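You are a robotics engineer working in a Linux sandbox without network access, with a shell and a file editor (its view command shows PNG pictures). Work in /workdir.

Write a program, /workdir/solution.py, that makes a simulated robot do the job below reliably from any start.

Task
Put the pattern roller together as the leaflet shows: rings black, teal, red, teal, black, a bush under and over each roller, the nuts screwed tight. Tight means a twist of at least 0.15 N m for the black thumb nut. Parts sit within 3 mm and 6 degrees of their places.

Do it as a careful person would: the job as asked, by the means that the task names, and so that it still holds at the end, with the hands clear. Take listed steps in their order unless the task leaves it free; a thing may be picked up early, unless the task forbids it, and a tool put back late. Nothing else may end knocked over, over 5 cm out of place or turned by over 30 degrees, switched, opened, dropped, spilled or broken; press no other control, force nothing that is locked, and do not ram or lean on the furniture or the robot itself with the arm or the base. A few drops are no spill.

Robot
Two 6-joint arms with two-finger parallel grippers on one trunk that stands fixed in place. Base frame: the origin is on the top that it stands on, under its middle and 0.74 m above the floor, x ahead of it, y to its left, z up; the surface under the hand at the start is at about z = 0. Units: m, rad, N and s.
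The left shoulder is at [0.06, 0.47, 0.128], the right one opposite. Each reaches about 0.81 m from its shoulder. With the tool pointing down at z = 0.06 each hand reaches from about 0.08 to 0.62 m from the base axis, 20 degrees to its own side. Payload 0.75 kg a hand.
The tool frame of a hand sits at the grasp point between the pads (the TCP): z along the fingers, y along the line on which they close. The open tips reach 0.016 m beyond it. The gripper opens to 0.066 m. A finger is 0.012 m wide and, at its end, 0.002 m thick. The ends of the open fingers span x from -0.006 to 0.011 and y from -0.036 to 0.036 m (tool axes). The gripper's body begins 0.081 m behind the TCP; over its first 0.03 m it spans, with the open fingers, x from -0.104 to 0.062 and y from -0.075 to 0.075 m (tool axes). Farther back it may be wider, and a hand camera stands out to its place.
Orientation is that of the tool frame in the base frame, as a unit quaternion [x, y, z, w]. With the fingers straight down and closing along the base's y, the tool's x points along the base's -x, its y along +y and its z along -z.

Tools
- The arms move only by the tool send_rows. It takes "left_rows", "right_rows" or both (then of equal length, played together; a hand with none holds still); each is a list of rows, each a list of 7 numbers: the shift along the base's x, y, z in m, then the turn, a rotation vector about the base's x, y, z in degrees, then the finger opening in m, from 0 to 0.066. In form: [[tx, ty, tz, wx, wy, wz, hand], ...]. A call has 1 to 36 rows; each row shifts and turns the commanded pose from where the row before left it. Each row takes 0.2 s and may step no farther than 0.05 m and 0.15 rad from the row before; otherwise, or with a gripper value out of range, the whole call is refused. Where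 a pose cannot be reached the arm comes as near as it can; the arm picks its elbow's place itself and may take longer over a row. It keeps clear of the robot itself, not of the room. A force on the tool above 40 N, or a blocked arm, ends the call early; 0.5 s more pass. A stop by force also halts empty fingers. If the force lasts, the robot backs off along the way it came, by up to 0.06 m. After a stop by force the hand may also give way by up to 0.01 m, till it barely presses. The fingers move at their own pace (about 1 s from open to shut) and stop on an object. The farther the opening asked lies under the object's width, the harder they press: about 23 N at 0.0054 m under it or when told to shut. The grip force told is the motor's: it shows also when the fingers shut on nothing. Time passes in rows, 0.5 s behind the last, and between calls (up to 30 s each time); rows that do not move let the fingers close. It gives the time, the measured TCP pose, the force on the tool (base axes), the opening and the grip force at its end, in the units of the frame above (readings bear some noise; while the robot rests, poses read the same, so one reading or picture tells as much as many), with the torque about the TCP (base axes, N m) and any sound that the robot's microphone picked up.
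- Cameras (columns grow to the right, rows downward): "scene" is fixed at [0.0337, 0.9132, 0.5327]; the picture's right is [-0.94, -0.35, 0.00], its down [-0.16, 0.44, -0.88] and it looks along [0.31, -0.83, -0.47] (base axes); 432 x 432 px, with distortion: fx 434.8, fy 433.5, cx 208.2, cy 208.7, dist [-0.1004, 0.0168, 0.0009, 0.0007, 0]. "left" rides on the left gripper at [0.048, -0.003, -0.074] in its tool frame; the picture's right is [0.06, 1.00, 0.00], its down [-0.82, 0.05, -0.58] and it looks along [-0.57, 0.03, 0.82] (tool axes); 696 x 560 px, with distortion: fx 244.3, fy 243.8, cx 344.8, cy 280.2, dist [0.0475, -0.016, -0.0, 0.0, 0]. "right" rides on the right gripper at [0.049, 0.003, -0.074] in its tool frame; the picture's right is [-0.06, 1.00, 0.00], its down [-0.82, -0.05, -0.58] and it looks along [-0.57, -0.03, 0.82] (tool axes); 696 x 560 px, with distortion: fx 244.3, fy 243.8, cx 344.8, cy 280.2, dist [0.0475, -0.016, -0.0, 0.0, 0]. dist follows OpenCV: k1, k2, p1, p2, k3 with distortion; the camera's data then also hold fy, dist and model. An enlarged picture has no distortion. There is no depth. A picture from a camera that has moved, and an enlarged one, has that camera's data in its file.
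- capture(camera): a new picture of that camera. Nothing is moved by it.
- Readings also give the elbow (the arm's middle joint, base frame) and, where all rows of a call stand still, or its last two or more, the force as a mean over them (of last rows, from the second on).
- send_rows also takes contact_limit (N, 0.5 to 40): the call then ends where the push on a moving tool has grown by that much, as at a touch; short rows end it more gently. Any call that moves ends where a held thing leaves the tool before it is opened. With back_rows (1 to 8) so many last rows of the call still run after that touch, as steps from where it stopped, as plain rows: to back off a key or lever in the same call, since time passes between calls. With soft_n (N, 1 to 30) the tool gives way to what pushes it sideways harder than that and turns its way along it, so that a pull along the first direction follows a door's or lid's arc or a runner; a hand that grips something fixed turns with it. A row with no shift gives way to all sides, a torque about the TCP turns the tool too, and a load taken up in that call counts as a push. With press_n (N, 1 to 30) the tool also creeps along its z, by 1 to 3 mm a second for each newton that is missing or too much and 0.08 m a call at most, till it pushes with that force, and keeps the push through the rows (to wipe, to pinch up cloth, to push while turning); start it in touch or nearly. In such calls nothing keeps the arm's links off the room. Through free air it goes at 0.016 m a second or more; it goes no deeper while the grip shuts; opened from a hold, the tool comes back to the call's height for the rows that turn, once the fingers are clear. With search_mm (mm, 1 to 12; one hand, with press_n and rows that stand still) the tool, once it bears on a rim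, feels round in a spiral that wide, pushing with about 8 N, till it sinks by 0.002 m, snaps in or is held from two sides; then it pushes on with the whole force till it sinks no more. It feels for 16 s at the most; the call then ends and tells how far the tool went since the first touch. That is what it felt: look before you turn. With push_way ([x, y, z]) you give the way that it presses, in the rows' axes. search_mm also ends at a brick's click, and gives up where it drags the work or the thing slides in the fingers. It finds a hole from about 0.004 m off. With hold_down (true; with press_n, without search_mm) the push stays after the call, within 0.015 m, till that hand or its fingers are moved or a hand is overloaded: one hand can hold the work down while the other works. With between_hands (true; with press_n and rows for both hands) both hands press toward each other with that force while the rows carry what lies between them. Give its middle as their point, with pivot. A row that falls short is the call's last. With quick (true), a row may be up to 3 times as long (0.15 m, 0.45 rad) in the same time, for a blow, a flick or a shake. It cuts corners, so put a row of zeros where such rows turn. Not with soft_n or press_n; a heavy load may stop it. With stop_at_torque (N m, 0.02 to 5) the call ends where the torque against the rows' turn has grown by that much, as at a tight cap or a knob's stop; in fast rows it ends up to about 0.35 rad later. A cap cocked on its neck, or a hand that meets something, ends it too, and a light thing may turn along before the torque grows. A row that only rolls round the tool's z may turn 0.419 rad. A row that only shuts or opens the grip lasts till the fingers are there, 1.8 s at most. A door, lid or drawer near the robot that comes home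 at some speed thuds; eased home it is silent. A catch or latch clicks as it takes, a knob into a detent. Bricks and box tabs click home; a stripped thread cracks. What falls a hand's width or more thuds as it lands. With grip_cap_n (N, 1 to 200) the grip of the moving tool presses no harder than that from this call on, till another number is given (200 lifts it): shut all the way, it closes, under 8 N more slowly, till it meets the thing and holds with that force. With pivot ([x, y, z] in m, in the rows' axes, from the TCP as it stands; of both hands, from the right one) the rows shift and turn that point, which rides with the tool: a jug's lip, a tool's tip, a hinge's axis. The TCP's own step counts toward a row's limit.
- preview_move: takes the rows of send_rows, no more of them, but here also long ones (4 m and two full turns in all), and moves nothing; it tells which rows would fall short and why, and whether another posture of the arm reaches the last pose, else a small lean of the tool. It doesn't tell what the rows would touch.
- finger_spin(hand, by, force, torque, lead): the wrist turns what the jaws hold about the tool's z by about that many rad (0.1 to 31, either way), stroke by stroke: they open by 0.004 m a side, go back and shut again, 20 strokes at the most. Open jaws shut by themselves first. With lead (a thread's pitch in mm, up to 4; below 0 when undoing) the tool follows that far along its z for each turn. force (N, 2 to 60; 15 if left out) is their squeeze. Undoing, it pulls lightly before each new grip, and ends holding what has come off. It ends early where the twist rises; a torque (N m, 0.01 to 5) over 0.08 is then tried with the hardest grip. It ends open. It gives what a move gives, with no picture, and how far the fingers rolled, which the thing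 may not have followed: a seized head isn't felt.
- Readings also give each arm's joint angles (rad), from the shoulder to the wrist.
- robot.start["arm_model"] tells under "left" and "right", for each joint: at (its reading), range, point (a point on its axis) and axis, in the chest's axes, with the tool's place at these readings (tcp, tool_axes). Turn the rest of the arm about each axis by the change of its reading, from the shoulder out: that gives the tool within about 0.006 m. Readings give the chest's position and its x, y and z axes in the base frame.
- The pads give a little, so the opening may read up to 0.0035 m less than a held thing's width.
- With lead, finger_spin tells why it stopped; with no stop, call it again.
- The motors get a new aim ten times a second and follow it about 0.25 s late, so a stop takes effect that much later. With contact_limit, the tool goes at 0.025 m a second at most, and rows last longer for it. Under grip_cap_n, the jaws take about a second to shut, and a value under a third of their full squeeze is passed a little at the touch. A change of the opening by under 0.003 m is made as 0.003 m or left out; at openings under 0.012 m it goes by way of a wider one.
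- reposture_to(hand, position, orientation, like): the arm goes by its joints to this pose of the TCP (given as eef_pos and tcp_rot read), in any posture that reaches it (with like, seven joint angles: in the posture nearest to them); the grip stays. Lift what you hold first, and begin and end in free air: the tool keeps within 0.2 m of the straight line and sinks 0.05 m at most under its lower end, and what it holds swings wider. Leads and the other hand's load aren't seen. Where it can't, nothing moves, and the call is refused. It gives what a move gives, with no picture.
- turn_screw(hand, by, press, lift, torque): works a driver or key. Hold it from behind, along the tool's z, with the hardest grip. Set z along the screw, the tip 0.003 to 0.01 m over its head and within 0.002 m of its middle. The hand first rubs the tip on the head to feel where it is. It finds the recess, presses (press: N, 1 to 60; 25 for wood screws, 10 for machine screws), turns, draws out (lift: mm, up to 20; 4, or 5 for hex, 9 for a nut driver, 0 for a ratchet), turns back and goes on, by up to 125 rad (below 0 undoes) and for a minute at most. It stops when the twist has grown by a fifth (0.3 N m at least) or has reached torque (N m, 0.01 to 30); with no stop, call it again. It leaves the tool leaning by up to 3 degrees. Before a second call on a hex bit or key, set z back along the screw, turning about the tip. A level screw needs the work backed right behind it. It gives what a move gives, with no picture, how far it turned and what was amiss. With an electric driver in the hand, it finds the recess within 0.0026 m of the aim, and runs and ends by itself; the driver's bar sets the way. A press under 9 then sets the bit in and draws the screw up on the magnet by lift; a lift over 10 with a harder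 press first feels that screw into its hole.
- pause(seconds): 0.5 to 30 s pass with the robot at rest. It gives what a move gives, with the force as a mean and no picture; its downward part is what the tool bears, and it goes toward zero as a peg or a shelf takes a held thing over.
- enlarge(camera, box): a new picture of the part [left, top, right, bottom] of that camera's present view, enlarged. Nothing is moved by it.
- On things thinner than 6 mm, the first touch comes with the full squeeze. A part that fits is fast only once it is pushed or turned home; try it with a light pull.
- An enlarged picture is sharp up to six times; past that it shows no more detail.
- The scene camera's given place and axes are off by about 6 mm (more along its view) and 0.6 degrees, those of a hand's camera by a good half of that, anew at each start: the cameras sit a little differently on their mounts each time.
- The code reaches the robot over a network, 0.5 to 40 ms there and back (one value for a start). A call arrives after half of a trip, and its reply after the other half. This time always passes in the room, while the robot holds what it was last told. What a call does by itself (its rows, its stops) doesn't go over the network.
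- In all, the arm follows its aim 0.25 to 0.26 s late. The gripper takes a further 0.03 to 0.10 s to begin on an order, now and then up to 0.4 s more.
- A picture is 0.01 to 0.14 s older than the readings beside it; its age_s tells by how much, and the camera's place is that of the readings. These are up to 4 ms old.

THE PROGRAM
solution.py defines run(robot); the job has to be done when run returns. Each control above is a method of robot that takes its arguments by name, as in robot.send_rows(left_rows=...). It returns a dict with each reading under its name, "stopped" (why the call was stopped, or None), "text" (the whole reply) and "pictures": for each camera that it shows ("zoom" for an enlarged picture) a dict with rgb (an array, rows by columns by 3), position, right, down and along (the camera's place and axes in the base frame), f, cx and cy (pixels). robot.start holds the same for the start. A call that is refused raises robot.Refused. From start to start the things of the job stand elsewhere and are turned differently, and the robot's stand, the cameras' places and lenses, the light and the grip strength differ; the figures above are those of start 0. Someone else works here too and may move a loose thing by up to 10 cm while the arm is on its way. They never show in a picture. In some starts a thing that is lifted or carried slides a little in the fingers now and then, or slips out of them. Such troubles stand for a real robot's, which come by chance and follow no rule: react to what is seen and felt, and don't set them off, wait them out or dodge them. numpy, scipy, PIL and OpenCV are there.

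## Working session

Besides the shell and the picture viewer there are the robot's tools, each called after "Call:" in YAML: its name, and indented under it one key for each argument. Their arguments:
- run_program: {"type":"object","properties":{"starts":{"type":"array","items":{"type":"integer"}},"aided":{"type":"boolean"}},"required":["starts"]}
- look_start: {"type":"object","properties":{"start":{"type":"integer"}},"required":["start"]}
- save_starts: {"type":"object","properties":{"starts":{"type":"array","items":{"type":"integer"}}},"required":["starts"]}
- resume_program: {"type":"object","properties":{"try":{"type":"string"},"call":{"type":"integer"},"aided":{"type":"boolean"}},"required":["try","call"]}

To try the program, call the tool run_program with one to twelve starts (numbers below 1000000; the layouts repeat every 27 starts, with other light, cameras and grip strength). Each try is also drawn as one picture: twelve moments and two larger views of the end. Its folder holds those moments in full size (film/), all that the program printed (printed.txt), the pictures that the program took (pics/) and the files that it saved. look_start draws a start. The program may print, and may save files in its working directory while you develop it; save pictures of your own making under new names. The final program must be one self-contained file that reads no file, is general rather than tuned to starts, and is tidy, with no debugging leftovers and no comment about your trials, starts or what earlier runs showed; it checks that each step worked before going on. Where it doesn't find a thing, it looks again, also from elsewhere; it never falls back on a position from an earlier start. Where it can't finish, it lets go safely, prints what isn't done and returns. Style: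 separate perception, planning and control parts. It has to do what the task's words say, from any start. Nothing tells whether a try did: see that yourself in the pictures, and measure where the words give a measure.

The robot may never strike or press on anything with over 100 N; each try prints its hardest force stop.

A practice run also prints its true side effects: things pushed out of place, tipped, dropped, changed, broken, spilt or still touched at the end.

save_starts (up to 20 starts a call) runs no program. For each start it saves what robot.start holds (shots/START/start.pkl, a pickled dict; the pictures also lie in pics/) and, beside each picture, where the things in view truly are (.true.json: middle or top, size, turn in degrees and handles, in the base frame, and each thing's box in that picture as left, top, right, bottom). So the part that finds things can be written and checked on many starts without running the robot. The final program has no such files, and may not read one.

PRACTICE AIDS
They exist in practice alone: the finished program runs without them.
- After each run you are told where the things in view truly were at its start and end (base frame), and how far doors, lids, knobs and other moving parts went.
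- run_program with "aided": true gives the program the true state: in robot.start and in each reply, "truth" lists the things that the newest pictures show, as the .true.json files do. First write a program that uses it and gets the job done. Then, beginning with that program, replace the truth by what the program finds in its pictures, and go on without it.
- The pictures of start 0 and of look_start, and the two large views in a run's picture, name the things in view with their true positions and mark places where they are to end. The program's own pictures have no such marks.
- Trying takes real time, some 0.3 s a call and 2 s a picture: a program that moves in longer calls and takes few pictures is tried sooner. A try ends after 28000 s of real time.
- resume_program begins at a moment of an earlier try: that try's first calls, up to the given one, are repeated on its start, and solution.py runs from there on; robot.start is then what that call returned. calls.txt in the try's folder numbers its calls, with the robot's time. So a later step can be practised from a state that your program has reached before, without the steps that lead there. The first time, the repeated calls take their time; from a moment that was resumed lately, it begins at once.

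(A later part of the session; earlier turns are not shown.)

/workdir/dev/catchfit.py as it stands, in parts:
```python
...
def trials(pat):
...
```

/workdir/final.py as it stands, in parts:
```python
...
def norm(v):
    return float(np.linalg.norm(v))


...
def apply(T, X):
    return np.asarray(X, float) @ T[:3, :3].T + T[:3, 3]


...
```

```bash
cd /workdir; sed -n 150,329p src/35_parts.py; cat dev/main_stub.py; cat dev/build.py
```

```text
    """How a part looks in this pose: where the light falls on it, a black one is no darker than the table."""
    return ON_TABLE.get(shape, shape) if T[2, 3] < BOARD_TOP + 6 * MM else shape


def fit_part(views, shape, T, doubt, screens, rise=None, tip=0.15):
    """Refines the pose of a part that may be off by doubt sideways, by rise in height and by tip in attitude."""
    prior = spread((doubt, doubt, rise or doubt), (tip, tip, 0.15))
    return fit_rims(views, as_seen(shape, T), T, prior, reaches_within(views[0], T[:3, 3], doubt), screens)


def fit_nearby(view, shape, T, screens):
    """The pose of a resting part that is expected at T. Other edges may draw the fit, so a poor one is begun from all round as well."""
    fits = [fit_part([view], shape, T, 2.5 * MM, screens, 1 * MM, tip=0.02)]
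    if fits[0].score < 0.7:
        fits += [fit_part([view], shape, shifted(T, way), 2 * MM, screens, 1 * MM, tip=0.02) for way in revolved([(3 * MM, 0)], 6)]
    return max(fits, key=lambda fit: worth(fit) - 20 * norm(fit.T[:3, 3] - T[:3, 3]))


def worth(fit):
    return fit.score * min(1.0, fit.count / 16)


def merit_of(fit):
    """Like worth, but low where the support is all on one side, as it is at a straight edge."""
    return (0.65 * fit.score + 0.45 * fit.weakest) * min(1.0, fit.count / 16)


def is_stranded(shape, T):
    """Whether a loose part is a nut up on the cage."""
    return shape is NUT and T[2, 3] > PLATE_TOP


def room_under(shape, T):
    """How far a loose part in this pose is from what could bear it."""
    return min(floor.distance(apply(T, shape.corners)).min() for floor in ([CAGE_ROOF] if is_stranded(shape, T) else FLOORS))


def is_at_rest(shape, T, slack=5 * MM):
    """Whether a part in this pose would be borne, and clear of the leaflet."""
    corners, room = apply(T, shape.corners), room_under(shape, T)
    borne = corners[:, 2].min() < slack + 2 * MM or BOARD.distance(corners.mean(0) * (1, 1, 0)) < 3 * MM
    return borne and -slack < room < (18 * MM if shape is PLATE else slack + 2 * MM) and LEAFLET.distance(corners).min() > -2 * slack


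def above_ground(shape, T, eye):
    """A pose moved up its sight line as far as the part seemed sunk into what bears it."""
    sunk = max(0.0, -room_under(shape, T))
    return shifted(T, sunk * (eye - T[:3, 3]) / (eye - T[:3, 3])[2])


def placings(view, shape, uv, count, point):
    """The poses in which a resting part would have this point of it at a pixel."""
    for R in attitudes(shape, view.on_level(uv, BOARD_TOP + shape.height / 2), count):
        for level in (BOARD_TOP, 0.0, PLATE_STORE[2] - PLATE.height / 2)[:2 + (shape is PLATE)]:
            T = pose(view.on_level(uv, level - ((shape.corners - point) @ R.T)[:, 2].min()) - R @ point, R)
            if is_at_rest(shape, T, 8 * MM) and (level <= BOARD_TOP or norm(T[:3, 3] - PLATE_STORE) < 0.04):
                yield T


def fit_any_attitude(view, shape, uv, screens, count, doubt, point=MIDDLE):
    """The best fits of a resting part of which a point shows at a pixel."""
    prior = spread((doubt, doubt, 2 * MM), 0.15)
    rough = [(T, fit_shape([view], as_seen(shape, T), T, prior, reaches_within(view, T[:3, 3], doubt)[:2], screens))
             for T in placings(view, shape, uv, count, point)]
    rough.sort(key=lambda pair: -worth(pair[1]))
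    fits = [fit_shape([view], as_seen(shape, T), fit.T, prior, [5, 3], screens, T) for T, fit in rough[:8]]
    return sorted((fit for fit in fits if is_at_rest(shape, fit.T)), key=lambda fit: -worth(fit))


def likeliest_poses(views, shape, guesses, screens):
    """Fits of a resting part to the last view, from these guesses and from any attitude, scored by all the views."""
    *earlier, view = views
    fits = [fit_part([view], shape, T, 2 * MM if earlier else 4 * MM, screens) for T in guesses]
    if shape not in (HANDLE, PLATE):
        fits += fit_any_attitude(view, shape, view.project(fits[0].T[:3, 3]), screens, 12, 6 * MM)[:4]
    scored = []
    for fit in fits:
        if is_at_rest(shape, fit.T):
            scores = [fit.score] + [fit_part([other], shape, fit.T, 2 * MM, screens, tip=0.04).score for other in earlier]
            scored.append(fit._replace(score=float(np.mean(scores))))
    return sorted(scored, key=lambda fit: -worth(fit))


def fit_held(view, shape, held):
    """Refines the pose of a held part in the tool frame."""
    local = copy.copy(view)
    local.T, local.trust_cues = view.hand.model.mount, shape is not BUSH
    if shape in RINGS:
        shape = Squeezed(shape, held[1, :3], np.clip((1 - view.opening / shape.width) / 2, 0, 0.05))
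    prior = spread((2 * MM, 0.7 * MM, 2 * MM), (0.06, 0.12, 0.06))
    return fit_rims([local], shape, held, prior, reaches_within(local, held[:3, 3], 4 * MM), pivot=PAD)


def nut_offset(view, foot, stud, nuts):
    """How far the foot of a held nut is from its stud, by the side plate and the nuts that are on it already. Height is seen less well."""
    bare = [y for y in (END_ROD, MIDDLE_ROD, POST) if y != stud and all(abs(place[1] - y) > 0.01 for place in nuts)]
    tip = np.array([0, stud, TIP])
    fits = [fit_shape([view], CageTop(nuts, bare), pose(foot - tip - 0.7 * MM * EZ), spread(3 * MM, 0.01), reaches, view.screens, pivot=foot)
            for reaches in ([13, 7, 4, 3], [5, 4, 3])]
    score, offset = max(((fit.score, norm((foot - apply(fit.T, tip)) * (1, 1, 0.4))) for fit in fits), key=lambda pair: pair[0] - 15 * pair[1])
    note("offset", round(score, 2), offset / MM, [(round(fit.score, 2), (foot - apply(fit.T, tip)) / MM) for fit in fits])
    return offset if score > 0.3 else math.inf


class Scene:
    """The map of the parts: the loose ones, and those that are on the cage."""

    TRUSTED, BEYOND_DOUBT = 0.44, 0.5

    def __init__(self):
        self.loose, self.mounted = [], []

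    def solids(self, without=None):
        return FIXTURES + POSTS + [solid for part in self.loose + self.mounted if part is not without for solid in part.solids]

    def screens(self, view=None, without=None, bench=True):
        """What may hide a thing from a camera."""
        parts = [part for part in self.loose + self.mounted if part is not without and part.merit > 0]
        fixed = [LEAFLET, *((JIG, *POSTS) if bench else ())]
        return [*fixed, *(solid for part in parts for solid in part.solids), *(view.screens if view else ())]

    def trusted(self, shape):
        return sorted((part for part in self.loose if part.shape is shape and part.merit >= self.TRUSTED), key=lambda part: -part.merit)

    def lacking(self, shape, held=()):
        return KIT[shape] - len(self.trusted(shape)) - sum(part.shape is shape for part in [*self.mounted, *held])

    def review(self, view):
        """Stops trusting the parts that a view should show well and doesn't. Black ones on the table are too faint for that."""
        for part in [part for part in self.loose if as_seen(part.shape, part.T) is part.shape]:
            if part.merit > 0 and norm(part.place - view.eye) < 0.3 and view.shows(view.project(part.points), 10).mean() > 0.9:
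                screens = self.screens(view, part)
                if hidden(view.eye, part.points, screens).mean() < 0.1:
                    if fit_part([view], part.shape, part.T, 5 * MM, screens).score < 0.3:
                        part.merit = 0.0

    def discover(self, shape, views, others=(), held=()):
        """Adds the parts of a shape that are lacking, or may have been moved, where they show in these views and the others."""
        found = []
        for view in views:
            screens = self.screens(view)
            leads = [(uv, MIDDLE) for uv in candidates(view, shape) if has_hue(view, uv, shape)]
            if shape is HANDLE and len(views) == 1 and self.lacking(shape, held) > 0:
                leads += [(uv, HANDLE.GRIP_MIDDLE) for uv in blobs(view, YELLOW, HANDLE.GRIP_SIZE)]
            for uv, point in leads:
                place = view.on_level(uv, BOARD_TOP + min(shape.height / 2, 0.02))
                known = any(part.merit > 0.7 and norm(view.project(part.place) - uv) * view.pixel_size(place) < shape.width / 2 for part in found)
                if not known and norm(place - view.eye) < 0.5 and not hidden(view.eye, place[None], screens)[0]:
                    fits = fit_any_attitude(view, shape, uv, screens, 4, 9 * MM if shape in (FOAM, HANDLE, PLATE) else 4 * MM, point)
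                    readings = [self.confirm(Part(shape, fit.T), view, [*views, *others]) for fit in fits[:4] if merit_of(fit) > 0.36]
                    found += sorted(readings, key=lambda part: part.merit)[-1:]
        for part in sorted(found, key=lambda part: -part.merit):
            moved = part.merit >= self.BEYOND_DOUBT and any(norm(part.place - other.place) < 0.125 for other in self.trusted(shape))
            if (moved or (part.merit >= self.TRUSTED and self.lacking(shape, held) > 0)) and not any(
                    solid.distance(part.place) < 0.2 * shape.width for solid in self.screens(views[0]) + FIXTURES * (shape in (NUT, BUSH))):
                self.loose.append(part)

    def discover_stranded(self, view):
        """Adds a nut that stands on the side plate beside the studs."""
        places = [(x, y, PLATE_TOP + NUT.height / 2) for x in (-0.012, 0, 0.012) for y in np.arange(-0.066, 0.07, 0.012)]
        nuts, screens = [part for part in self.loose + self.mounted if part.shape is NUT], self.screens(view)
        fits = [fit_part([view], NUT, pose(place), 5 * MM, screens, 1.5 * MM, tip=0.03) for place in places]
        fits = [fit for fit in fits if is_at_rest(NUT, fit.T) and all(norm(fit.T[:3, 3] - nut.place) > 0.7 * NUT.width for nut in nuts)]
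        best = max(fits, key=merit_of, default=None)
        note("stranded", best and (round(merit_of(best), 2), best.count, best.T[:3, 3] / MM))
        if best and merit_of(best) >= self.TRUSTED:
            self.loose.append(Part(NUT, best.T, merit_of(best)))

    def confirm(self, part, source, views):
        """Fits a part to the view that it was found in and the nearest others that should show it, and sets its merit."""
        views = [view for view in views if view is not source and norm(part.place - view.eye) < 0.5
                 and view.shows(view.project(part.points)).mean() > 0.8 and hidden(view.eye, part.points, self.screens(view)).mean() < 0.3]
        views = [source] + sorted(views, key=lambda view: view.pixel_size(part.place))[:3]
        fit = fit_part(views, part.shape, part.T, 5 * MM, self.screens(), 3 * MM, 0.1)
        part.T, part.merit = fit.T, merit_of(fit) * is_at_rest(part.shape, fit.T, 8 * MM) * (1.0 if len(views) > 1 else 0.8)
        return part

    def tidy(self, held=()):
        """Forgets the lost parts of the kinds that are all found again."""
        self.loose = [part for part in self.loose if part.merit > 0 or self.lacking(part.shape, held) > 0]
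import sys; sys.path.insert(0,'/workdir/dev')
from lab import *
def main(job):
    job.get_bearings(); mapped(job)
    try: job.clear_round_cage(); job.do(STEPS); job.go_over_nuts()
    finally: job.withdraw()
run=lab(main)
"""src/*.py -> a self-contained program (default /workdir/final.py); reports unused names."""
import ast,glob,re,sys
out=sys.argv[1] if len(sys.argv)>1 else '/workdir/final.py'
text=''.join(open(f).read() for f in sorted(glob.glob('/workdir/src/[0-6]*.py')))
lines=[l for l in text.split('\n') if not l.strip().startswith('note(')]
text='\n'.join(lines)
tree=ast.parse(text)
# assignments of a call to a local that is never read become plain calls
drop=[]
for fn in ast.walk(tree):
    if isinstance(fn,ast.FunctionDef):
        read={n.id for n in ast.walk(fn) if isinstance(n,ast.Name) and isinstance(n.ctx,ast.Load)}
        for n in ast.walk(fn):
            if isinstance(n,ast.Assign) and len(n.targets)==1 and isinstance(n.targets[0],ast.Name) and n.targets[0].id not in read:
                drop.append((n.lineno,n.targets[0].id,isinstance(n.value,ast.Call)))
for ln,name,call in drop:
    print('unused local',name,'line',ln,':',lines[ln-1].strip()[:90])
    if call: lines[ln-1]=lines[ln-1].replace(name+' = ','',1)
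text='\n'.join(lines)
text=re.sub(r'\n{4,}','\n\n\n',text).rstrip()+'\n'
tree=ast.parse(text); words=re.findall(r'[A-Za-z_]\w*',text)
for n in ast.walk(tree):
    names=[n.name] if isinstance(n,(ast.FunctionDef,ast.ClassDef)) else [n.id] if isinstance(n,ast.Name) and isinstance(n.ctx,ast.Store) else [n.attr] if isinstance(n,ast.Attribute) and isinstance(n.ctx,ast.Store) else [n.arg] if isinstance(n,ast.arg) else []
    for name in names:
        if words.count(name)<2 and name not in('run','_') and not name.startswith('__'): print('only once:',name,'line',n.lineno)
assert 'note(' not in text.replace('note_lost(','')
print('lines',text.count('\n'),'longest',max(map(len,text.split('\n'))))
open(out,'w').write(text)
```

```bash
cd /workdir; python dev/catchfit.py 043 2>&1 | tail -45; grep -n "def fit_cage" -A22 src/*.py; grep -n "class CageTop" -A30 src/*.py
```

```text
left 0 first 6 true [0.   0.83] [1.   0.69] cage [-0.5   0.65] [0.13 0.46] model [-0.27  1.26] true-model [ 0.27 -0.43] [0.28 0.55] toolx [ 0.03 -0.99]
left 0 later 23 true [0.   1.43] [1.14 0.97] cage [-0.38  1.23] [0.22 0.49] model [-0.23  1.64] true-model [ 0.23 -0.21] [0.22 0.74] toolx [ 0.05 -0.99]
left 53 first 5 true [0.4  0.78] [0.49 1.3 ] cage [-0.08  0.52] [0.15 0.87] model [0.1  1.26] true-model [ 0.3  -0.48] [0.39 0.65] toolx [ 0.05 -0.99]
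left 53 later 14 true [-0.64  1.51] [1.34 0.61] cage [-0.4   1.17] [0.37 0.45] model [-0.81  1.82] true-model [ 0.16 -0.31] [0.3 0.8] toolx [ 0.05 -0.99]
right -53 first 5 true [-0.8  0.6] [0.75 0.8 ] cage [-0.6  -0.16] [0.31 0.27] model [-0.03 -0.18] true-model [-0.77  0.78] [0.56 0.34] toolx [0.87 0.5 ]
right -53 later 23 true [-0.78  0.03] [1.02 0.76] cage [-0.47 -0.85] [0.4  0.29] model [-0.27 -0.8 ] true-model [-0.51  0.82] [0.55 0.49] toolx [0.85 0.42]

50 139 l 4.88 MISS [2.0, 5.0] [0.73 3.5  3.2  2.9 ] flat [2.18 3.85] 4.4
83 137 l 4.72 MISS [1.0, 4.0] [0.63 3.2  3.3  2.8 ] flat [2.05 3.82] 4.3
70 131 l 3.98 MISS [2.0, 4.0] [0.7 2.5 2.9 2.7] flat [1.58 3.58] 3.9
70 141 l 3.95 MISS [2.0, 5.0] [ 0.31 -0.9  -2.4  -7.4 ] flat [ 1.52 -4.21] 4.5
83 127 l 3.75      [-1.0, 0.0] [0.65 3.5  0.1  3.6 ] flat [1.96 0.97] 2.2
50 144 l 3.07      [0.0, 0.0] [ 0.73  2.8  -0.3   3.1 ] flat [1.42 0.54] 1.5
83 185 l 2.83      [0.0, -0.3] [ 0.48  2.8  -0.3   0.1 ] flat [ 2.75 -0.28] 2.8
70 146 l 2.64 MISS [0.0, 3.0] [0.65 2.   1.4  2.7 ] flat [1.14 2.14] 2.4
74 243 r 2.53      [-1.0, 0.2] [0.63 1.4  1.9  2.  ] flat [1.04 0.93] 1.4
74 223 r 2.51      [0.0, 0.2] [0.63 1.4  1.9  1.8 ] flat [1.11 1.04] 1.5
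74 238 r 2.45      [-1.0, 0.2] [0.61 1.1  0.8  1.9 ] flat [ 0.8  -0.11] 0.8
83 234 r 2.43      [0.0, 0.2] [0.68 1.3  2.   1.2 ] flat [1.16 1.46] 1.9
74 218 r 2.38      [0.0, 0.2] [0.61 1.2  1.9  1.7 ] flat [0.94 1.09] 1.4
74 233 r 2.36      [0.0, 0.2] [0.62 1.4  1.8  1.8 ] flat [1.1  0.94] 1.5
66 228 r 2.32      [-1.0, 0.2] [0.67 1.1  1.8  2.5 ] flat [0.75 0.67] 1.0
83 142 l 2.28      [0.0, 0.0] [ 0.75  2.   -0.2   2.5 ] flat [0.98 0.4 ] 1.1
83 147 l 2.23      [0.0, 0.0] [ 0.75  2.   -0.1   2.5 ] flat [1.01 0.45] 1.1
70 182 l 2.17      [0.0, -0.3] [ 0.57  1.9  -1.    0.6 ] flat [ 1.68 -0.82] 1.9
66 243 r 2.14      [0.0, 0.2] [0.67 0.6  1.9  2.2 ] flat [0.21 0.88] 0.9
74 176 l 2.14      [-1.0, -0.3] [ 0.65  2.1  -0.2   1.3 ] flat [1.45 0.15] 1.5
74 228 r 2.13      [-1.0, -0.8] [0.62 1.1  1.7  1.5 ] flat [0.87 0.99] 1.3
50 134 l 2.11      [-1.0, 0.0] [ 0.73  1.8  -0.8   1.7 ] flat [ 1.07 -0.34] 1.1
83 254 r 2.04      [0.0, 0.2] [0.66 0.9  1.8  0.8 ] flat [0.82 1.44] 1.7
66 233 r 2.02      [-1.0, -0.8] [0.67 0.6  1.7  2.1 ] flat [0.22 0.7 ] 0.7
left caught: along, across, z [1.04 0.28 0.57] [0.46 0.49 1.06]
right caught: along, across, z [ 0.02 -0.11  1.53] [1.16 0.79 0.5 ]
[1.22 1.64 1.84 1.89 2.77] [4.4, 1.6, 3.9, 4.5, 2.4, 1.4, 4.3]
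src/30_sight.py:69:def fit_cage(view, screens):
src/30_sight.py-70-    """The cage's pose as a close view has it. A stud shows several rims, so the fit is begun from all round as well."""
src/30_sight.py-71-    prior = np.linalg.inv(2 * view.hand.model.doubt(view.q))
src/30_sight.py-72-    reaches = [r for r in (24, 13, 7) if r * view.pixel_size(TIP * EZ) < 4 * MM] + [4, 3]
src/30_sight.py-73-    fits = [fit_shape([view], Cage(), pose(), prior, reaches, screens, pivot=view.eye)]
src/30_sight.py-74-    fits += [fit_shape([view], Cage(), pose(start), prior, [4, 3, 3], screens, pose(), view.eye)
src/30_sight.py-75-             for start in [(0, 0, 0), *revolved([(1.5 * MM, 0)], 8), *revolved([(2.8 * MM, 0)], 8)]]
src/30_sight.py-76-    return max(fits, key=lambda fit: fit.score - 25 * norm(apply(fit.T, TIP * EZ) - TIP * EZ))
src/30_sight.py-77-
src/30_sight.py-78-
src/30_sight.py-79-def find_mount(views, told_mount):
src/30_sight.py-80-    """The camera's pose in the tool frame, from where the fingers show in its pictures."""
src/30_sight.py-81-    mounts = []
src/30_sight.py-82-    for view in views:
src/30_sight.py-83-        local = copy.copy(view)
src/30_sight.py-84-        local.T, local.free = told_mount, np.ones_like(view.free)
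src/30_sight.py-85-        fit = fit_shape([local], Fingers(view.opening), pose(), spread(6 * MM, 0.004), [30, 15, 6, 3], pivot=local.eye)
src/30_sight.py-86-        if fit.score > 0.6:
src/30_sight.py-87-            mounts.append(gap(told_mount, inverse(fit.T) @ told_mount))
src/30_sight.py-88-    return nudged(told_mount, np.median(mounts, axis=0)) if mounts else told_mount
src/25_shapes.py:79:class CageTop:
src/25_shapes.py-80-    """The side plate on the cage, with nuts at these places and these studs bare."""
src/25_shapes.py-81-
src/25_shapes.py-82-    spacing, contrast, pale = 2.5, 0.1, False
src/25_shapes.py-83-
src/25_shapes.py-84-    def __init__(self, nuts, studs):
src/25_shapes.py-85-        self.nuts, self.studs = nuts, studs
src/25_shapes.py-86-        self.solids = [Placed(Cylinder(11 * MM, -10 * MM, 1 * MM), pose(place)) for place in nuts]
src/25_shapes.py-87-
src/25_shapes.py-88-    def edges(self, eye, step):
src/25_shapes.py-89-        rows = [slab_outline(eye, SHOULDER, PLATE_TOP, BLUE, step)] + [stud_edges(eye, y, PLATE_TOP, step / 2) for y in self.studs]
src/25_shapes.py-90-        return np.vstack(rows + [NUT.edges(eye - place, step) + np.r_[place, np.zeros(9)] for place in self.nuts])
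src/25_shapes.py-91-
src/25_shapes.py-92-
src/25_shapes.py-93-class Fingers:
src/25_shapes.py-94-    """The two fingers in the tool frame. Their corners are given as x, y beyond the pad, z in mm."""
src/25_shapes.py-95-
src/25_shapes.py-96-    spacing, contrast, pale, solids = 5, 0.15, False, []
src/25_shapes.py-97-    TIP_NEAR, TIP_FAR, TIP_OUT = (8.15, -0.1, 16), (-1.74, -0.1, 16), (8.15, 1.6, 16)
src/25_shapes.py-98-    ROOT_FAR, ROOT_OUT = (-20.7, 5.17, -35), (16.1, 19.7, -25)
src/25_shapes.py-99-    BLADE = [TIP_NEAR, TIP_FAR, TIP_OUT, ROOT_OUT, ROOT_FAR, (-28, 7, -55), (16, 7, -45)]
src/25_shapes.py-100-    BASE = [ROOT_OUT, (19, 31, -36), (27, 33, -46), (28, 42, -66), (28, 7, -66), (-28, 7, -55), (-28, 7, -78), (-28, 42, -78)]
src/25_shapes.py-101-
src/25_shapes.py-102-    def __init__(self, opening):
src/25_shapes.py-103-        self.opening = opening
src/25_shapes.py-104-
src/25_shapes.py-105-    def corners(self, corners, side):
src/25_shapes.py-106-        return (np.array(corners) * MM + EY * self.opening / 2) * (1, side, 1)
src/25_shapes.py-107-
src/25_shapes.py-108-    def edges(self, eye, step):
src/25_shapes.py-109-        rows = []
```

```bash
cd /workdir; cat src/50_control.py; cat dev/lab.py
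```

```text
# ======================================================================================
# Control: one arm with its gripper and camera
# ======================================================================================

class Link:
    """The robot, with its newest readings."""

    def __init__(self, robot):
        self.robot, self.readings = robot, dict(robot.start)

    def call(self, name, **arguments):
        try:
            reply = getattr(self.robot, name)(**arguments)
        except self.robot.Refused as refusal:
            raise Trouble(f"{name} was refused: {refusal}")
        self.readings.update({key: value for key, value in reply.items() if key != "pictures"})
        return reply


class Hand:
    """The joints are soft, so their aims have to lead them by what friction and weight take."""

    FRICTION = np.array([0.005, 0.010, 0.009, 0.003, 0.003, 0.0065])
    SAG_PER_LEVER = np.array([0, 0.035, 0.010, 0.05, 0.02, 0])
    RUN_UP = np.array([0.010, 0.012, 0.016, 0.02, 0.025, 0.03])

    def __init__(self, link, side):
        self.link, self.side = link, side
        start = link.robot.start
        self.chain = Chain(start["arm_model"][side], np.array(start["chest position"]))
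        self.told_mount = inverse(self.told) @ View(start["pictures"][side]).told
        self.model = Kinematics(self.chain, self.told_mount)
        self.first_view = self.view_of(start["pictures"][side])
        self.lens = copy.copy(self.first_view)
        self.opening, self.load, self.held_width, self.idle_twists = WIDE_OPEN, None, 0.0, []
        self.forget_aim()

    def reading(self, name):
        return self.link.readings[f"{self.side}_{name}"]

    @property
    def told(self):
        return pose(self.reading("eef_pos"), Rotation.from_quat(self.reading("tcp_rot")).as_matrix())

    @property
    def width(self):
        return self.reading("width")

    @property
    def has_load(self):
        return self.load is not None and self.width > 0.6 * self.held_width

    def joints_at(self, told):
        read = np.array(self.reading("joint angles"))[MOVING_JOINTS] * self.chain.signs
        q = self.chain.solve(told, read)
        return q if q is not None and np.abs(q - read).max() < 0.15 else read

    @property
    def q(self):
        return self.joints_at(self.told)

    @property
    def tool(self):
        return self.model.tool(self.q)

    def aim_for(self, q):
        points, axes = self.chain.axes(q)
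        levers = (axes * np.cross(apply(self.chain.forward(q), (0, 0, -0.11)) - points, EZ)).sum(1)
        return nudged(self.chain.forward(q + self.FRICTION * self.heading + self.SAG_PER_LEVER * levers), self.bias)

    def forget_aim(self):
        """After a stop the robot aims at about where it stands."""
        self.wish, self.heading, self.bias = self.q, np.zeros(6), np.zeros(6)
        self.aim, self.aim_known = self.aim_for(self.wish), False

    def fix_aim(self):
        """In free air, tells the robot its aim outright. Where it refuses, the next chance is taken."""
        if not self.aim_known:
            with contextlib.suppress(Trouble):
                self.link.call("reposture_to", hand=self.side, position=self.aim[:3, 3].tolist(), like=list(self.reading("joint angles")),
                               orientation=Rotation.from_matrix(self.aim[:3, :3]).as_quat().tolist())
                self.aim_known = True

    def trim(self, gain):
        """At rest in free air, takes up what the arm still lags behind."""
        self.wish = self.q
        self.bias = self.bias + gain * gap(self.aim_for(self.wish), self.aim)

    def send(self, postures, opening=None, **options):
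        """Plays a row for each posture (None: stand still), more for a long step. Tells whether all were played."""
        self.opening = self.opening if opening is None else float(np.clip(opening, 0, WIDE_OPEN))
        steps = []
        for q in postures:
            step = np.zeros(6)
            if q is not None:
                self.heading, self.wish = np.clip(self.heading + (q - self.wish) / 0.001, -1, 1), q
                step = gap(self.aim, self.aim_for(q))
                self.aim = nudged(self.aim, step)
            count = 1 + int(max(norm(step[:3]) / 0.049, norm(step[3:]) / 0.148))
            steps += [step / count] * count
        return self.play(steps, **options)

    def play(self, steps, **options):
        for first in range(0, len(steps), 36):
            rows = [[*map(float, step[:3]), *map(float, step[3:] / DEG), self.opening] for step in steps[first:first + 36]]
            reply = self.link.call("send_rows", **{f"{self.side}_rows": rows}, **options)
            if reply["stopped"] or any("out of reach" in key for key in reply):
                self.forget_aim()
                return False
        return True

    def roll(self, to, pace=0.41):
        """Turns the last joint to an angle. Returns the torque that holds against that turn at the end."""
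        by = to - self.wish[5]
        count, step = 1 + int(abs(by) / pace), np.r_[0, 0, 0, by * self.aim[:3, 2]]
        self.aim, self.wish = nudged(self.aim, step), np.r_[self.wish[:5], to]
        if not self.play([step / count] * count):
            raise Trouble(f"the {self.side} wrist was held up: {self.link.readings['stopped'] or 'out of reach'}")
        return -math.copysign(1, by) * float(self.told[:3, 2] @ self.reading("torque"))

    def move(self, postures, opening=None, **options):
        if not self.send(postures, opening, **options):
            raise Trouble(f"the {self.side} arm was held up: {self.link.readings['stopped'] or 'out of reach'}")

    def grip(self, opening, **options):
        self.send([None], opening, **options)
        return self.width

    def posture(self, T):
        q = self.model.solve(T, slack=0.035)
        if q is None:
            raise Trouble(f"the {self.side} hand can't reach there")
        return q

    def straight(self, start, end, step):
        """Postures along a straight way between two tool poses."""
        way = gap(start, end)
        count = 1 + int(max(norm(way[:3]), 0.3 * norm(way[3:])) / step)
        return [self.posture(nudged(start, way * (i + 1) / count)) for i in range(count)]

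    def swing_to(self, stops, opening=None):
        """Goes by way of these postures, pausing at each."""
        postures = []
        for a, b in zip([self.q, *stops], stops):
            postures += [*way_through([a, b], 0.04), None]
        self.move(postures, opening)
        self.fix_aim()
        self.trim(0.5)

    def slide(self, T, step=8 * MM, **options):
        """Goes straight on to T."""
        self.move(self.straight(self.model.tool(self.wish), T, step) + [None], **options)

    def rub(self, T, reach, bearings):
        """Strokes to and fro through T, level, along each of these bearings."""
        strokes = [shifted(T, share * reach * about_z(bearing)[:, 0]) for bearing in bearings for share in (1, 1, 0.3, -0.3, -1, -1, 0)]
        self.move([self.posture(there) for there in strokes] + [None])

    def settle(self, T, tolerance, way=-EZ, point=(0, 0, 0)):
        """Brings a point of the tool to rest at T along the way given, so that friction holds every joint back alike each time."""
        q, bias = self.posture(T), self.bias
        change = self.posture(shifted(T, 4 * MM * way)) - q
        signs = np.where(np.abs(change) > 3e-4, np.sign(change), np.sign(q - self.q + 1e-9))
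        for attempt in range(11):
            self.move([q - signs * self.RUN_UP * share for share in (1, 1, 0.5, 0)] + [None])
            miss = apply(self.tool, point) - apply(T, point)
            across = norm(miss - (miss @ way) * way)
            if across < tolerance + 0.018 * MM * attempt ** 2 and abs(miss @ way) < 2 * MM + tolerance:
                break
            if attempt and across > 6.5 * MM:
                self.bias = bias
                raise Trouble(f"the {self.side} hand is held back")
            self.trim(1.0 if attempt == 0 else 0.6)
        self.wish = q
        note("settled", attempt, across / MM, miss @ way / MM)

    def look(self, points=None, finest=0.15 * MM):
        """A picture: the whole one, or one enlarged to show these points with pixels no finer than that."""
        zoom = 1.0
        if points is not None:
            self.lens.T = self.model.camera(self.q)
            uv, pixel = np.clip(self.lens.project(points), 0, self.lens.size), self.lens.pixel_size(points.mean(0))
            zoom = min(pixel / finest, *(self.lens.size / (np.ptp(uv, axis=0) + 24 * MM / pixel)))
        if zoom < 1.2:
            picture = self.link.call("capture", camera=self.side)["pictures"][self.side]
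        else:
            half = self.lens.size / zoom / 2
            middle = np.clip((uv.min(0) + uv.max(0)) / 2, half, self.lens.size - half)
            box = [int(v) for v in (*(middle - half), *(middle + half))]
            picture = self.link.call("enlarge", camera=self.side, box=box)["pictures"]["zoom"]
        return self.view_of(picture)

    def present_lens(self):
        """The lens with what the fingers hide at their present opening."""
        lens = copy.copy(self.lens)
        lens.T, lens.free = self.model.mount, np.ones_like(lens.free)
        Fingers(self.width).mask(lens, pose())
        return lens

    def view_of(self, picture):
        view = View(picture)
        view.hand, view.opening = self, self.width
        view.q = self.joints_at(view.told @ inverse(self.told_mount))
        view.T = self.model.camera(view.q)
        Fingers(view.opening).mask(view, self.model.tool(view.q))
        return view
import sys,glob,time,pickle,json
for _f in sorted(glob.glob('/workdir/src/[0-6]*.py')): exec(compile(open(_f).read(),_f,'exec'))
from probe import Log
from PIL import Image
np.set_printoptions(precision=1,suppress=True,linewidth=170)
J=[None]; NPIC=[0]
def note(*a):
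    f=lambda x: '%.2f'%x if isinstance(x,float) and abs(x)>=.1 else '%.3f'%x if isinstance(x,float) else str(x)
    print('%4.0f'%J[0].link.readings['time_s'] if J[0] else '','p%d'%NPIC[0],*map(f,a))
def draw(v,shape,T,img=None,screens=(),reach=3):
    img=(255*(v.rgb/255)**.7).astype(np.uint8) if img is None else img
    s=Sighting(v,shape,T,reach,screens)
    if len(s.points):
        m,w=s.match(T,2.0)
        for u,ww in zip(s.uv,w): cv2.circle(img,tuple(np.round(u*16).astype(int)),16,(0,255,0) if ww>0.3 else (255,0,255),-1,cv2.LINE_AA,4)
    return img
N=[0]
def show(tag,v,*things):
    img=None
    for sh,T in things: img=draw(v,sh,T,img)
    N[0]+=1; Image.fromarray(v.rgb if img is None else img).save(f'v{N[0]:03d}_{tag}.jpg',quality=92)
FITS={}; VIEWS={}
_vo=Hand.view_of
def _view_of(s,pic):
    v=_vo(s,pic); v.pic=pic; v.n=NPIC[0]; return v
Hand.view_of=_view_of
_look=Hand.look
def _lk(s,*a,**k):
    NPIC[0]+=1; v=_look(s,*a,**k)
    VIEWS[v.n]=dict(side=s.side,q=v.q,T=v.T,mount=s.model.mount,opening=v.opening,doubt=s.model.doubt(v.q),load=s.load and (s.load.shape.name,s.load.T.copy())); return v
Hand.look=_lk
_fs=fit_shape
def fit_shape(views,shape,T,prior,reaches,screens=(),expected=None,pivot=None):
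    f=_fs(views,shape,T,prior,reaches,screens,expected,pivot)
    v=views[0]
    if J[0] and hasattr(v,'n') and not isinstance(shape,Fingers) and reaches and reaches[-1]<=3:
        key=(getattr(shape,'name',type(shape).__name__),)+tuple(np.round(T[:3,3]/.04).astype(int)); d=FITS.setdefault(v.n,{})
        if key not in d or d[key][0]<f.score: d[key]=(f.score,f.count,inverse(v.T)@f.T,inverse(v.T)@T)
    return f
SHAPES={s.name:s for s in KIT}; SHAPES.update(Bench=Bench(),Cage=Cage())
def state(job):
    return dict(hands={h.side:{k:getattr(h,k) for k in('model','told_mount','aim','bias','aim_known','wish','heading','opening','held_width')}|dict(load=h.load and (h.load.shape.name,h.load.T.copy())) for h in job.hands},
        loose=[(p.shape.name,p.T,p.merit) for p in job.scene.loose],mounted=[(p.shape.name,p.T,p.merit) for p in job.scene.mounted],parked=[h.side for h in job.parked],calls=len(job.link.robot.log)-1+BASE[0])
BASE=[0]
def restore(job,st):
    for h in job.hands:
        for k,v in st['hands'][h.side].items(): setattr(h,k,v)
        h.load=h.load and Part(SHAPES[h.load[0]],h.load[1])
    job.scene.loose=[Part(SHAPES[n],T,m) for n,T,m in st['loose']]; job.scene.mounted=[Part(SHAPES[n],T,m) for n,T,m in st['mounted']]
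    job.parked={h for h in job.hands if h.side in st['parked']}; BASE[0]=st['calls']
_ds=Job.do_step
def _do_step(s,*step):
    k=[i for i,x in enumerate(STEPS) if x==step][0]; st=state(s); pickle.dump(st,open(f'state{k}.pkl','wb')); note('step',k,'call',st['calls'],'cpu %.0f'%time.process_time())
    return _ds(s,*step)
Job.do_step=_do_step
def mapped(job):
    for sh in KIT: print('  ',sh.name,' '.join('(%.0f,%.0f,%.0f t%.0f m%.2f)'%(*p.place*1e3,tilt_of(sh,p.T)/DEG,p.merit) for p in job.scene.loose if p.shape is sh))
def lab(f,resume=None):
    def run(robot):
        sys.stdout=open('out.txt','w',buffering=1); L=Log(robot)
        if resume:
            d=glob.glob(f'/workdir/runs/{resume[0]}')[0]; first=pickle.load(open(d+'/first.pkl','rb')); L.start={**first,**{k:v for k,v in robot.start.items() if k!='pictures'}}
            L.start['pictures']=first['pictures']
        else: first=robot.start
        pickle.dump(first,open('first.pkl','wb'))
        job=J[0]=Job(L)
        if resume: restore(job,pickle.load(open(d+f'/state{resume[1]}.pkl','rb')))
        try: f(job)
        except Exception:
            import traceback; traceback.print_exc(file=sys.stdout)
        finally:
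            note('end','cpu %.0f'%time.process_time()); L.save(); pickle.dump((VIEWS,FITS),open('views.pkl','wb')); pickle.dump(state(job),open('state_end.pkl','wb')); sys.stdout.close(); sys.stdout=sys.__stdout__
    return run
```

```bash
cd /workdir; cat > /tmp/reg.py <<'E'
import sys; sys.path.insert(0,'/workdir/dev')
from catchfit import *
R=trials('043'); np.set_printoptions(precision=2)
for side in('left','right'):
    S=[d for d in R if d['side']==side and d['hover'][2]>179.5]
    h=np.array([d['hover'][:2] for d in S]); c=np.array([d['cage'][:2] for d in S])
    kin=np.array([(apply(d['tool']@d['held'],(0,0,0))[:2]/MM-(0,d['stud'])) for d in S])
    for a in(0,1):
        print(side,'xy'[a],'slope',np.polyfit(-c[:,a],(h-kin)[:,a],1),'corr %.2f'%np.corrcoef(-c[:,a],(h-kin)[:,a])[0,1],'settle',(kin-c)[:,a].mean().round(2),(kin-c)[:,a].std().round(2))
    for g in(0,.25,.5,.75,1):
        e=h-(1-g)*c; print('  gain',g,'rms %.2f'%np.sqrt((e**2).sum(1).mean()),'p90 %.2f max %.2f'%(np.percentile(norm(e,axis=1),90),norm(e,axis=1).max()),e.mean(0))
E
python /tmp/reg.py
```

```text
left x slope [0.08 0.19] corr 0.08 settle 0.0 1.04
left y slope [ 0.09 -0.2 ] corr 0.07 settle 0.54 0.54Traceback (most recent call last):
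  File "/tmp/reg.py", line 11, in <module>
    e=h-(1-g)*c; print('  gain',g,'rms %.2f'%np.sqrt((e**2).sum(1).mean()),'p90 %.2f max %.2f'%(np.percentile(norm(e,axis=1),90),norm(e,axis=1).max()),e.mean(0))
                                                                                                              ~~~~^^^^^^^^^^
TypeError: norm() got an unexpected keyword argument 'axis'
```

```bash
cd /workdir; sed -i 's/norm(e,axis=1)/np.linalg.norm(e,axis=1)/g' /tmp/reg.py; python /tmp/reg.py
```

```text
left x slope [0.08 0.19] corr 0.08 settle 0.0 1.04
left y slope [ 0.09 -0.2 ] corr 0.07 settle 0.54 0.54
  gain 0 rms 1.39 p90 2.06 max 2.72 [0.23 0.25]
  gain 0.25 rms 1.46 p90 2.32 max 2.71 [0.13 0.51]
  gain 0.5 rms 1.60 p90 2.47 max 2.80 [0.04 0.78]
  gain 0.75 rms 1.79 p90 2.65 max 3.20 [-0.05  1.05]
  gain 1 rms 2.01 p90 2.83 max 3.61 [-0.15  1.31]
right x slope [ 0.56 -0.83] corr 0.38 settle 0.26 0.82
right y slope [0.15 0.71] corr 0.13 settle 0.04 0.51
  gain 0 rms 1.43 p90 1.76 max 2.78 [-0.3   0.86]
  gain 0.25 rms 1.37 p90 1.76 max 2.64 [-0.42  0.67]
  gain 0.5 rms 1.37 p90 1.90 max 2.51 [-0.54  0.49]
  gain 0.75 rms 1.41 p90 1.92 max 2.41 [-0.66  0.31]
  gain 1 rms 1.49 p90 2.15 max 2.33 [-0.79  0.13]
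```

```bash
cd /workdir; for s in 50 83 70; do echo == $s; grep -B7 TRIAL runs/043_start$s/out.txt | grep -E "settled|TRIAL" | sed 's/"on".*//' | cut -c1-130 | head -24; done
```

```text
== 50
 800 p126 settled 2 0.46 -2.33
 807 p129 TRIAL {"k": 0, "side": "left", "stud": 0, "hover": [1.0, 1.0, 185.0, 3], 
 824 p131 settled 3 0.50 -0.17
 840 p134 TRIAL {"k": 1, "side": "left", "stud": 0, "hover": [0.0, 3.0, 183.0, 1], 
 853 p136 settled 1 0.40 1.47
 860 p139 TRIAL {"k": 2, "side": "left", "stud": 0, "hover": [0.0, 3.0, 181.0, 1], 
 877 p141 settled 3 0.49 -0.006
 893 p144 TRIAL {"k": 3, "side": "left", "stud": 0, "hover": [0.0, 2.0, 183.0, 1], 
1244 p188 settled 4 0.20 0.24
1250 p191 TRIAL {"k": 0, "side": "left", "stud": 53, "hover": [0.0, 2.8, 182.0, 0], 
1639 p241 settled 4 0.44 -0.61
1646 p244 TRIAL {"k": 0, "side": "right", "stud": -53, "hover": [-1.0, 1.2, 182.0, 2], 
1664 p246 settled 3 0.48 1.89
1680 p249 TRIAL {"k": 1, "side": "right", "stud": -53, "hover": [0.0, 0.2, 178.0, 0], 
1701 p251 settled 5 0.77 -1.08
1708 p254 TRIAL {"k": 2, "side": "right", "stud": -53, "hover": [0.0, 1.2, 183.0, 1], 
1729 p256 settled 5 0.58 -0.18
1746 p259 TRIAL {"k": 3, "side": "right", "stud": -53, "hover": [1.0, 1.2, 181.0, 6], 
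1770 p261 settled 6 0.70 0.65
1775 p264 TRIAL {"k": 4, "side": "right", "stud": -53, "hover": [0.0, 1.2, 182.0, 7], 
== 83
 787 p124 settled 2 0.20 0.98
 794 p127 TRIAL {"k": 0, "side": "left", "stud": 0, "hover": [1.0, 1.0, 180.0, 1], 
 810 p129 settled 2 0.45 0.46
 827 p132 TRIAL {"k": 1, "side": "left", "stud": 0, "hover": [0.0, 1.0, 182.0, 0], 
 842 p134 settled 1 0.40 -0.28
 848 p137 TRIAL {"k": 2, "side": "left", "stud": 0, "hover": [1.0, 2.0, 183.0, 0], 
 865 p139 settled 2 0.24 -0.47
 882 p142 TRIAL {"k": 3, "side": "left", "stud": 0, "hover": [1.0, 2.0, 183.0, 1], 
 897 p144 settled 2 0.53 -0.26
 903 p147 TRIAL {"k": 4, "side": "left", "stud": 0, "hover": [2.0, -1.0, 182.0, 6], 
 917 p149 settled 0 0.48 1.95
 933 p152 TRIAL {"k": 5, "side": "left", "stud": 0, "hover": [1.0, 0.0, 180.0, 1], 
1166 p172 settled 2 0.22 2.20
1173 p175 TRIAL {"k": 0, "side": "left", "stud": 53, "hover": [1.0, 0.8, 180.0, 0], 
1188 p177 settled 2 0.17 -0.022
1204 p180 TRIAL {"k": 1, "side": "left", "stud": 53, "hover": [1.0, 1.8, 182.0, 0], 
1218 p182 settled 1 0.44 0.014
1224 p185 TRIAL {"k": 2, "side": "left", "stud": 53, "hover": [2.0, 1.8, 183.0, 1], 
1245 p187 settled 6 0.79 -0.73
1262 p190 TRIAL {"k": 3, "side": "left", "stud": 53, "hover": [1.0, -0.3, 183.0, 0], 
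1544 p226 settled 5 0.44 -0.85
1551 p229 TRIAL {"k": 0, "side": "right", "stud": -53, "hover": [0.0, 1.2, 184.0, 2], 
1570 p231 settled 4 0.42 0.40
1587 p234 TRIAL {"k": 1, "side": "right", "stud": -53, "hover": [0.0, 0.2, 182.0, 0], 
== 70
 752 p118 settled 2 0.41 -0.36
 758 p121 TRIAL {"k": 0, "side": "left", "stud": 0, "hover": [-1.0, 0.0, 183.0, 1], 
 775 p123 settled 3 0.59 0.33
 791 p126 TRIAL {"k": 1, "side": "left", "stud": 0, "hover": [-2.0, 2.0, 183.0, 1], 
 809 p128 settled 4 0.20 -0.063
 815 p131 TRIAL {"k": 2, "side": "left", "stud": 0, "hover": [-1.0, 1.0, 183.0, 1], 
 835 p133 settled 5 0.71 0.29
 851 p136 TRIAL {"k": 3, "side": "left", "stud": 0, "hover": [-2.0, 1.0, 182.0, 0], 
 867 p138 settled 3 0.24 0.52
 874 p141 TRIAL {"k": 4, "side": "left", "stud": 0, "hover": [-2.0, 3.0, 182.0, 0], 
 891 p143 settled 4 0.25 -0.082
 907 p146 TRIAL {"k": 5, "side": "left", "stud": 0, "hover": [-2.0, 2.0, 183.0, 1], 
1197 p179 settled 4 0.57 0.19
1203 p182 TRIAL {"k": 0, "side": "left", "stud": 53, "hover": [0.0, -1.3, 182.0, 1], 
1223 p184 settled 5 0.75 0.17
1238 p187 TRIAL {"k": 1, "side": "left", "stud": 53, "hover": [-1.0, 0.8, 183.0, 1], 
1250 p189 settled 0 0.38 2.28
1256 p192 TRIAL {"k": 2, "side": "left", "stud": 53, "hover": [-2.0, 1.8, 181.0, 0], 
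1282 p194 settled 9 0.78 0.43
1296 p197 TRIAL {"k": 3, "side": "left", "stud": 53, "hover": [-1.0, 1.8, 183.0, 1], 
1321 p199 settled 8 0.85 1.11
1327 p202 TRIAL {"k": 4, "side": "left", "stud": 53, "hover": [-2.0, 1.8, 182.0, 1], 
1348 p204 settled 6 0.91 2.31
1363 p207 TRIAL {"k": 5, "side": "left", "stud": 53, "hover": [-3.0, 1.8, 181.0, 1], 
```

```bash
cd /workdir; cat > /tmp/reg2.py <<'E'
import sys; sys.path.insert(0,'/workdir/dev')
from catchfit import *
R=trials('043'); np.set_printoptions(precision=1)
for d in R:
    if d['side']=='left' and d['stud']==0 and d['k']<4:
        P=d['tool']@d['held']
        print(d['run'][-2:],d['k'],'true',d['hover'][:3],'kin',P[:3,3]/MM,'axis',P[:3,2]*57,'cage',d['cage'])
E
python /tmp/reg2.py; grep -n "def stud_seat" -A28 src/*.py; grep -n "def plan_put" -A28 src/45_grasp.py
```

```text
50 0 true [1.0, 1.0, 185.0] kin [  0.6   1.4 186.8] axis [ 0.3  0.  57. ] cage [-0.3  0.2  0.3]
50 1 true [0.0, 3.0, 183.0] kin [ -0.    2.5 184.7] axis [ 0.3  0.2 57. ] cage [-0.5  1.   0.5]
50 2 true [0.0, 3.0, 181.0] kin [ -0.2   1.8 183.1] axis [ 0.1 -0.1 57. ] cage [-0.7  0.8  0.5]
50 3 true [0.0, 2.0, 183.0] kin [  0.1   1.8 184.5] axis [ 0.3 -0.  57. ] cage [-0.   1.   0.4]
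t6 0 true [-1.0, 2.0, 182.0] kin [ -0.9   1.5 185.9] axis [-0.1 -0.1 57. ] cage [-0.5  0.8  0.8]
66 0 true [-1.0, 1.0, 181.0] kin [ -0.9   1.8 183. ] axis [ 0.2 -0.1 57. ] cage [-0.4  1.5  0.3]
66 1 true [0.0, 1.0, 183.0] kin [ -0.4   1.2 184.8] axis [-0.  0. 57.] cage [-0.3  1.7  0.5]
66 2 true [0.0, 1.0, 181.0] kin [ -0.5   1.4 182.5] axis [ 0.2  0.  57. ] cage [0.  1.8 0.2]
66 3 true [-1.0, 2.0, 183.0] kin [ -1.1   2.1 184.6] axis [ 0.1 -0.1 57. ] cage [-0.5  1.9  0.5]
70 0 true [-1.0, 0.0, 183.0] kin [ -1.6   1.3 184.9] axis [-0.2  0.1 57. ] cage [-0.6  0.6  0.5]
70 1 true [-2.0, 2.0, 183.0] kin [ -2.2   2.4 184.5] axis [ 0.3 -0.  57. ] cage [-0.4  1.5  0.3]
70 2 true [-1.0, 1.0, 183.0] kin [ -1.6   2.6 184.9] axis [ 0.1 -0.2 57. ] cage [-0.7  1.5  0.6]
70 3 true [-2.0, 1.0, 182.0] kin [ -2.1   2.5 184.4] axis [ 0.2 -0.3 57. ] cage [-0.5  1.8  0.6]
74 0 true [1.0, 0.0, 182.0] kin [  0.5   0.2 184.4] axis [ 0.3 -0.2 57. ] cage [-0.7  0.1  0.6]
74 1 true [1.0, 1.0, 180.0] kin [  0.9   0.3 182.4] axis [ 0.4 -0.3 57. ] cage [-0.3  0.5  0.5]
74 2 true [1.0, 0.0, 182.0] kin [  1.2   0.4 184.4] axis [-0.1 -0.  57. ] cage [-0.2  0.   0.3]
74 3 true [1.0, 1.0, 181.0] kin [  0.9   1.3 183.5] axis [ 0.   0.2 57. ] cage [-0.1  1.   0.7]
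83 0 true [1.0, 1.0, 180.0] kin [  0.7   1.3 183.1] axis [ 0.1  0.2 57. ] cage [-0.5  0.7  0.2]
83 1 true [0.0, 1.0, 182.0] kin [  0.    1.8 183.9] axis [-0.   0.1 57. ] cage [-0.6  1.3  0.5]
83 2 true [1.0, 2.0, 183.0] kin [  0.7   1.9 184.6] axis [-0.3  0.2 57. ] cage [-0.3  1.2  0.5]
83 3 true [1.0, 2.0, 183.0] kin [  0.8   1.4 185.4] axis [-0.  -0.1 57. ] cage [-0.4  1.1  0.7]
src/45_grasp.py:66:def stud_seat(shape, stud, bottom):
src/45_grasp.py-67-    """The seat of a part whose underside ends at this level round a stud; the side plate's is round the middle one."""
src/45_grasp.py-68-    place = (0, stud, bottom + shape.height / 2)
src/45_grasp.py-69-    turns = [R for R in symmetries(shape) if R[2, 2] > 0 or shape is HANDLE]
src/45_grasp.py-70-    return Seat([(pose(place, R), 0.0) for R in turns], TIP + 6 * MM - bottom, max(2.5 * MM, SHOULDER - 14 * MM - bottom), stud, shape is NUT)
src/45_grasp.py-71-
src/45_grasp.py-72-
src/45_grasp.py-73-def board_seat(shape, spot, tilts):
src/45_grasp.py-74-    poses = [(resting(shape, spot, R @ about_y(tilt * DEG)), cost) for tilt, cost in tilts for R in BEARINGS]
src/45_grasp.py-75-    return Seat(poses, 25 * MM, 2.5 * MM, None, False)
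src/45_grasp.py-76-
src/45_grasp.py-77-
src/45_grasp.py-78-def ways_to_stand(shape):
src/45_grasp.py-79-    """The tilts from which a part that is let go comes to stand upright, the better ones first."""
src/45_grasp.py-80-    return [] if shape is HANDLE else [UPRIGHT] if shape is FOAM else [UPRIGHT, TIPPED]
src/45_grasp.py-81-
src/45_grasp.py-82-
src/45_grasp.py-83-def strain(model, postures):
src/45_grasp.py-84-    return 3 * max(0.0, 0.22 - min(map(model.ease, postures)))
src/45_grasp.py-85-
src/45_grasp.py-86-
src/45_grasp.py-87-def plan_put(model, solids, hold, seat, now=None, slack=-0.04):
src/45_grasp.py-88-    """The best way to bring a part so held to its seat, or None."""
src/45_grasp.py-89-    space, to_tool, options = Space(model, solids, min(WIDE_OPEN, hold.width + LET_GO)), inverse(hold.held), []
src/45_grasp.py-90-    rises = np.r_[seat.hover + 8 * MM, seat.hover, np.linspace(seat.entered, 0, 1 + math.ceil(seat.entered / 0.015))]
src/45_grasp.py-91-    for P, cost in seat.poses:
src/45_grasp.py-92-        T, postures = P @ to_tool, []
src/45_grasp.py-93-        for rise in rises if T[2, 2] < (-0.96 if seat.screwed else 0.2) else ():
src/45_grasp.py-94-            q = model.solve(shifted(T, rise * EZ), slack)
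87:def plan_put(model, solids, hold, seat, now=None, slack=-0.04):
88-    """The best way to bring a part so held to its seat, or None."""
89-    space, to_tool, options = Space(model, solids, min(WIDE_OPEN, hold.width + LET_GO)), inverse(hold.held), []
90-    rises = np.r_[seat.hover + 8 * MM, seat.hover, np.linspace(seat.entered, 0, 1 + math.ceil(seat.entered / 0.015))]
91-    for P, cost in seat.poses:
92-        T, postures = P @ to_tool, []
93-        for rise in rises if T[2, 2] < (-0.96 if seat.screwed else 0.2) else ():
94-            q = model.solve(shifted(T, rise * EZ), slack)
95-            if q is None or (postures and np.abs(q - postures[-1]).max() > 0.8):
96-                break
97-            postures.append(q)
98-        if len(postures) > 2:
99-            cost += strain(model, postures[:3]) + (0 if now is None else 0.2 * stride(now, postures[0]))
100-            options.append((cost + (0.4 * abs(postures[0][5] + 2.6) if seat.screwed and now is not None else 0), P, postures))
101-    best = None
102-    for cost, P, postures in sorted(options, key=lambda option: option[0]):
103-        if best and cost >= best.cost:
104-            break
105-        room = space.room(postures, floors=False)
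106-        needed = np.where(rises[:len(room)] > seat.entered, 6 * MM, np.where(rises[:len(room)] < seat.entered, 5 * MM, 0.5 * MM))
107-        needed[-1] = 0.5 * MM if len(room) == len(rises) and room[-2] > 3.2 * MM else needed[-1]
108-        clear = int(np.cumprod((room > needed) & (space.headroom(postures) > 0.5 * MM)).sum())
109-        if clear > 2:
110-            put = Put(cost + 8 * rises[clear - 1] + 40 * max(0.0, 12 * MM - room[:2].min()), P, rises[clear - 1])
111-            best = put if best is None or put.cost < best.cost else best
112-    return best
113-
114-
115-def lift_of(part):
```

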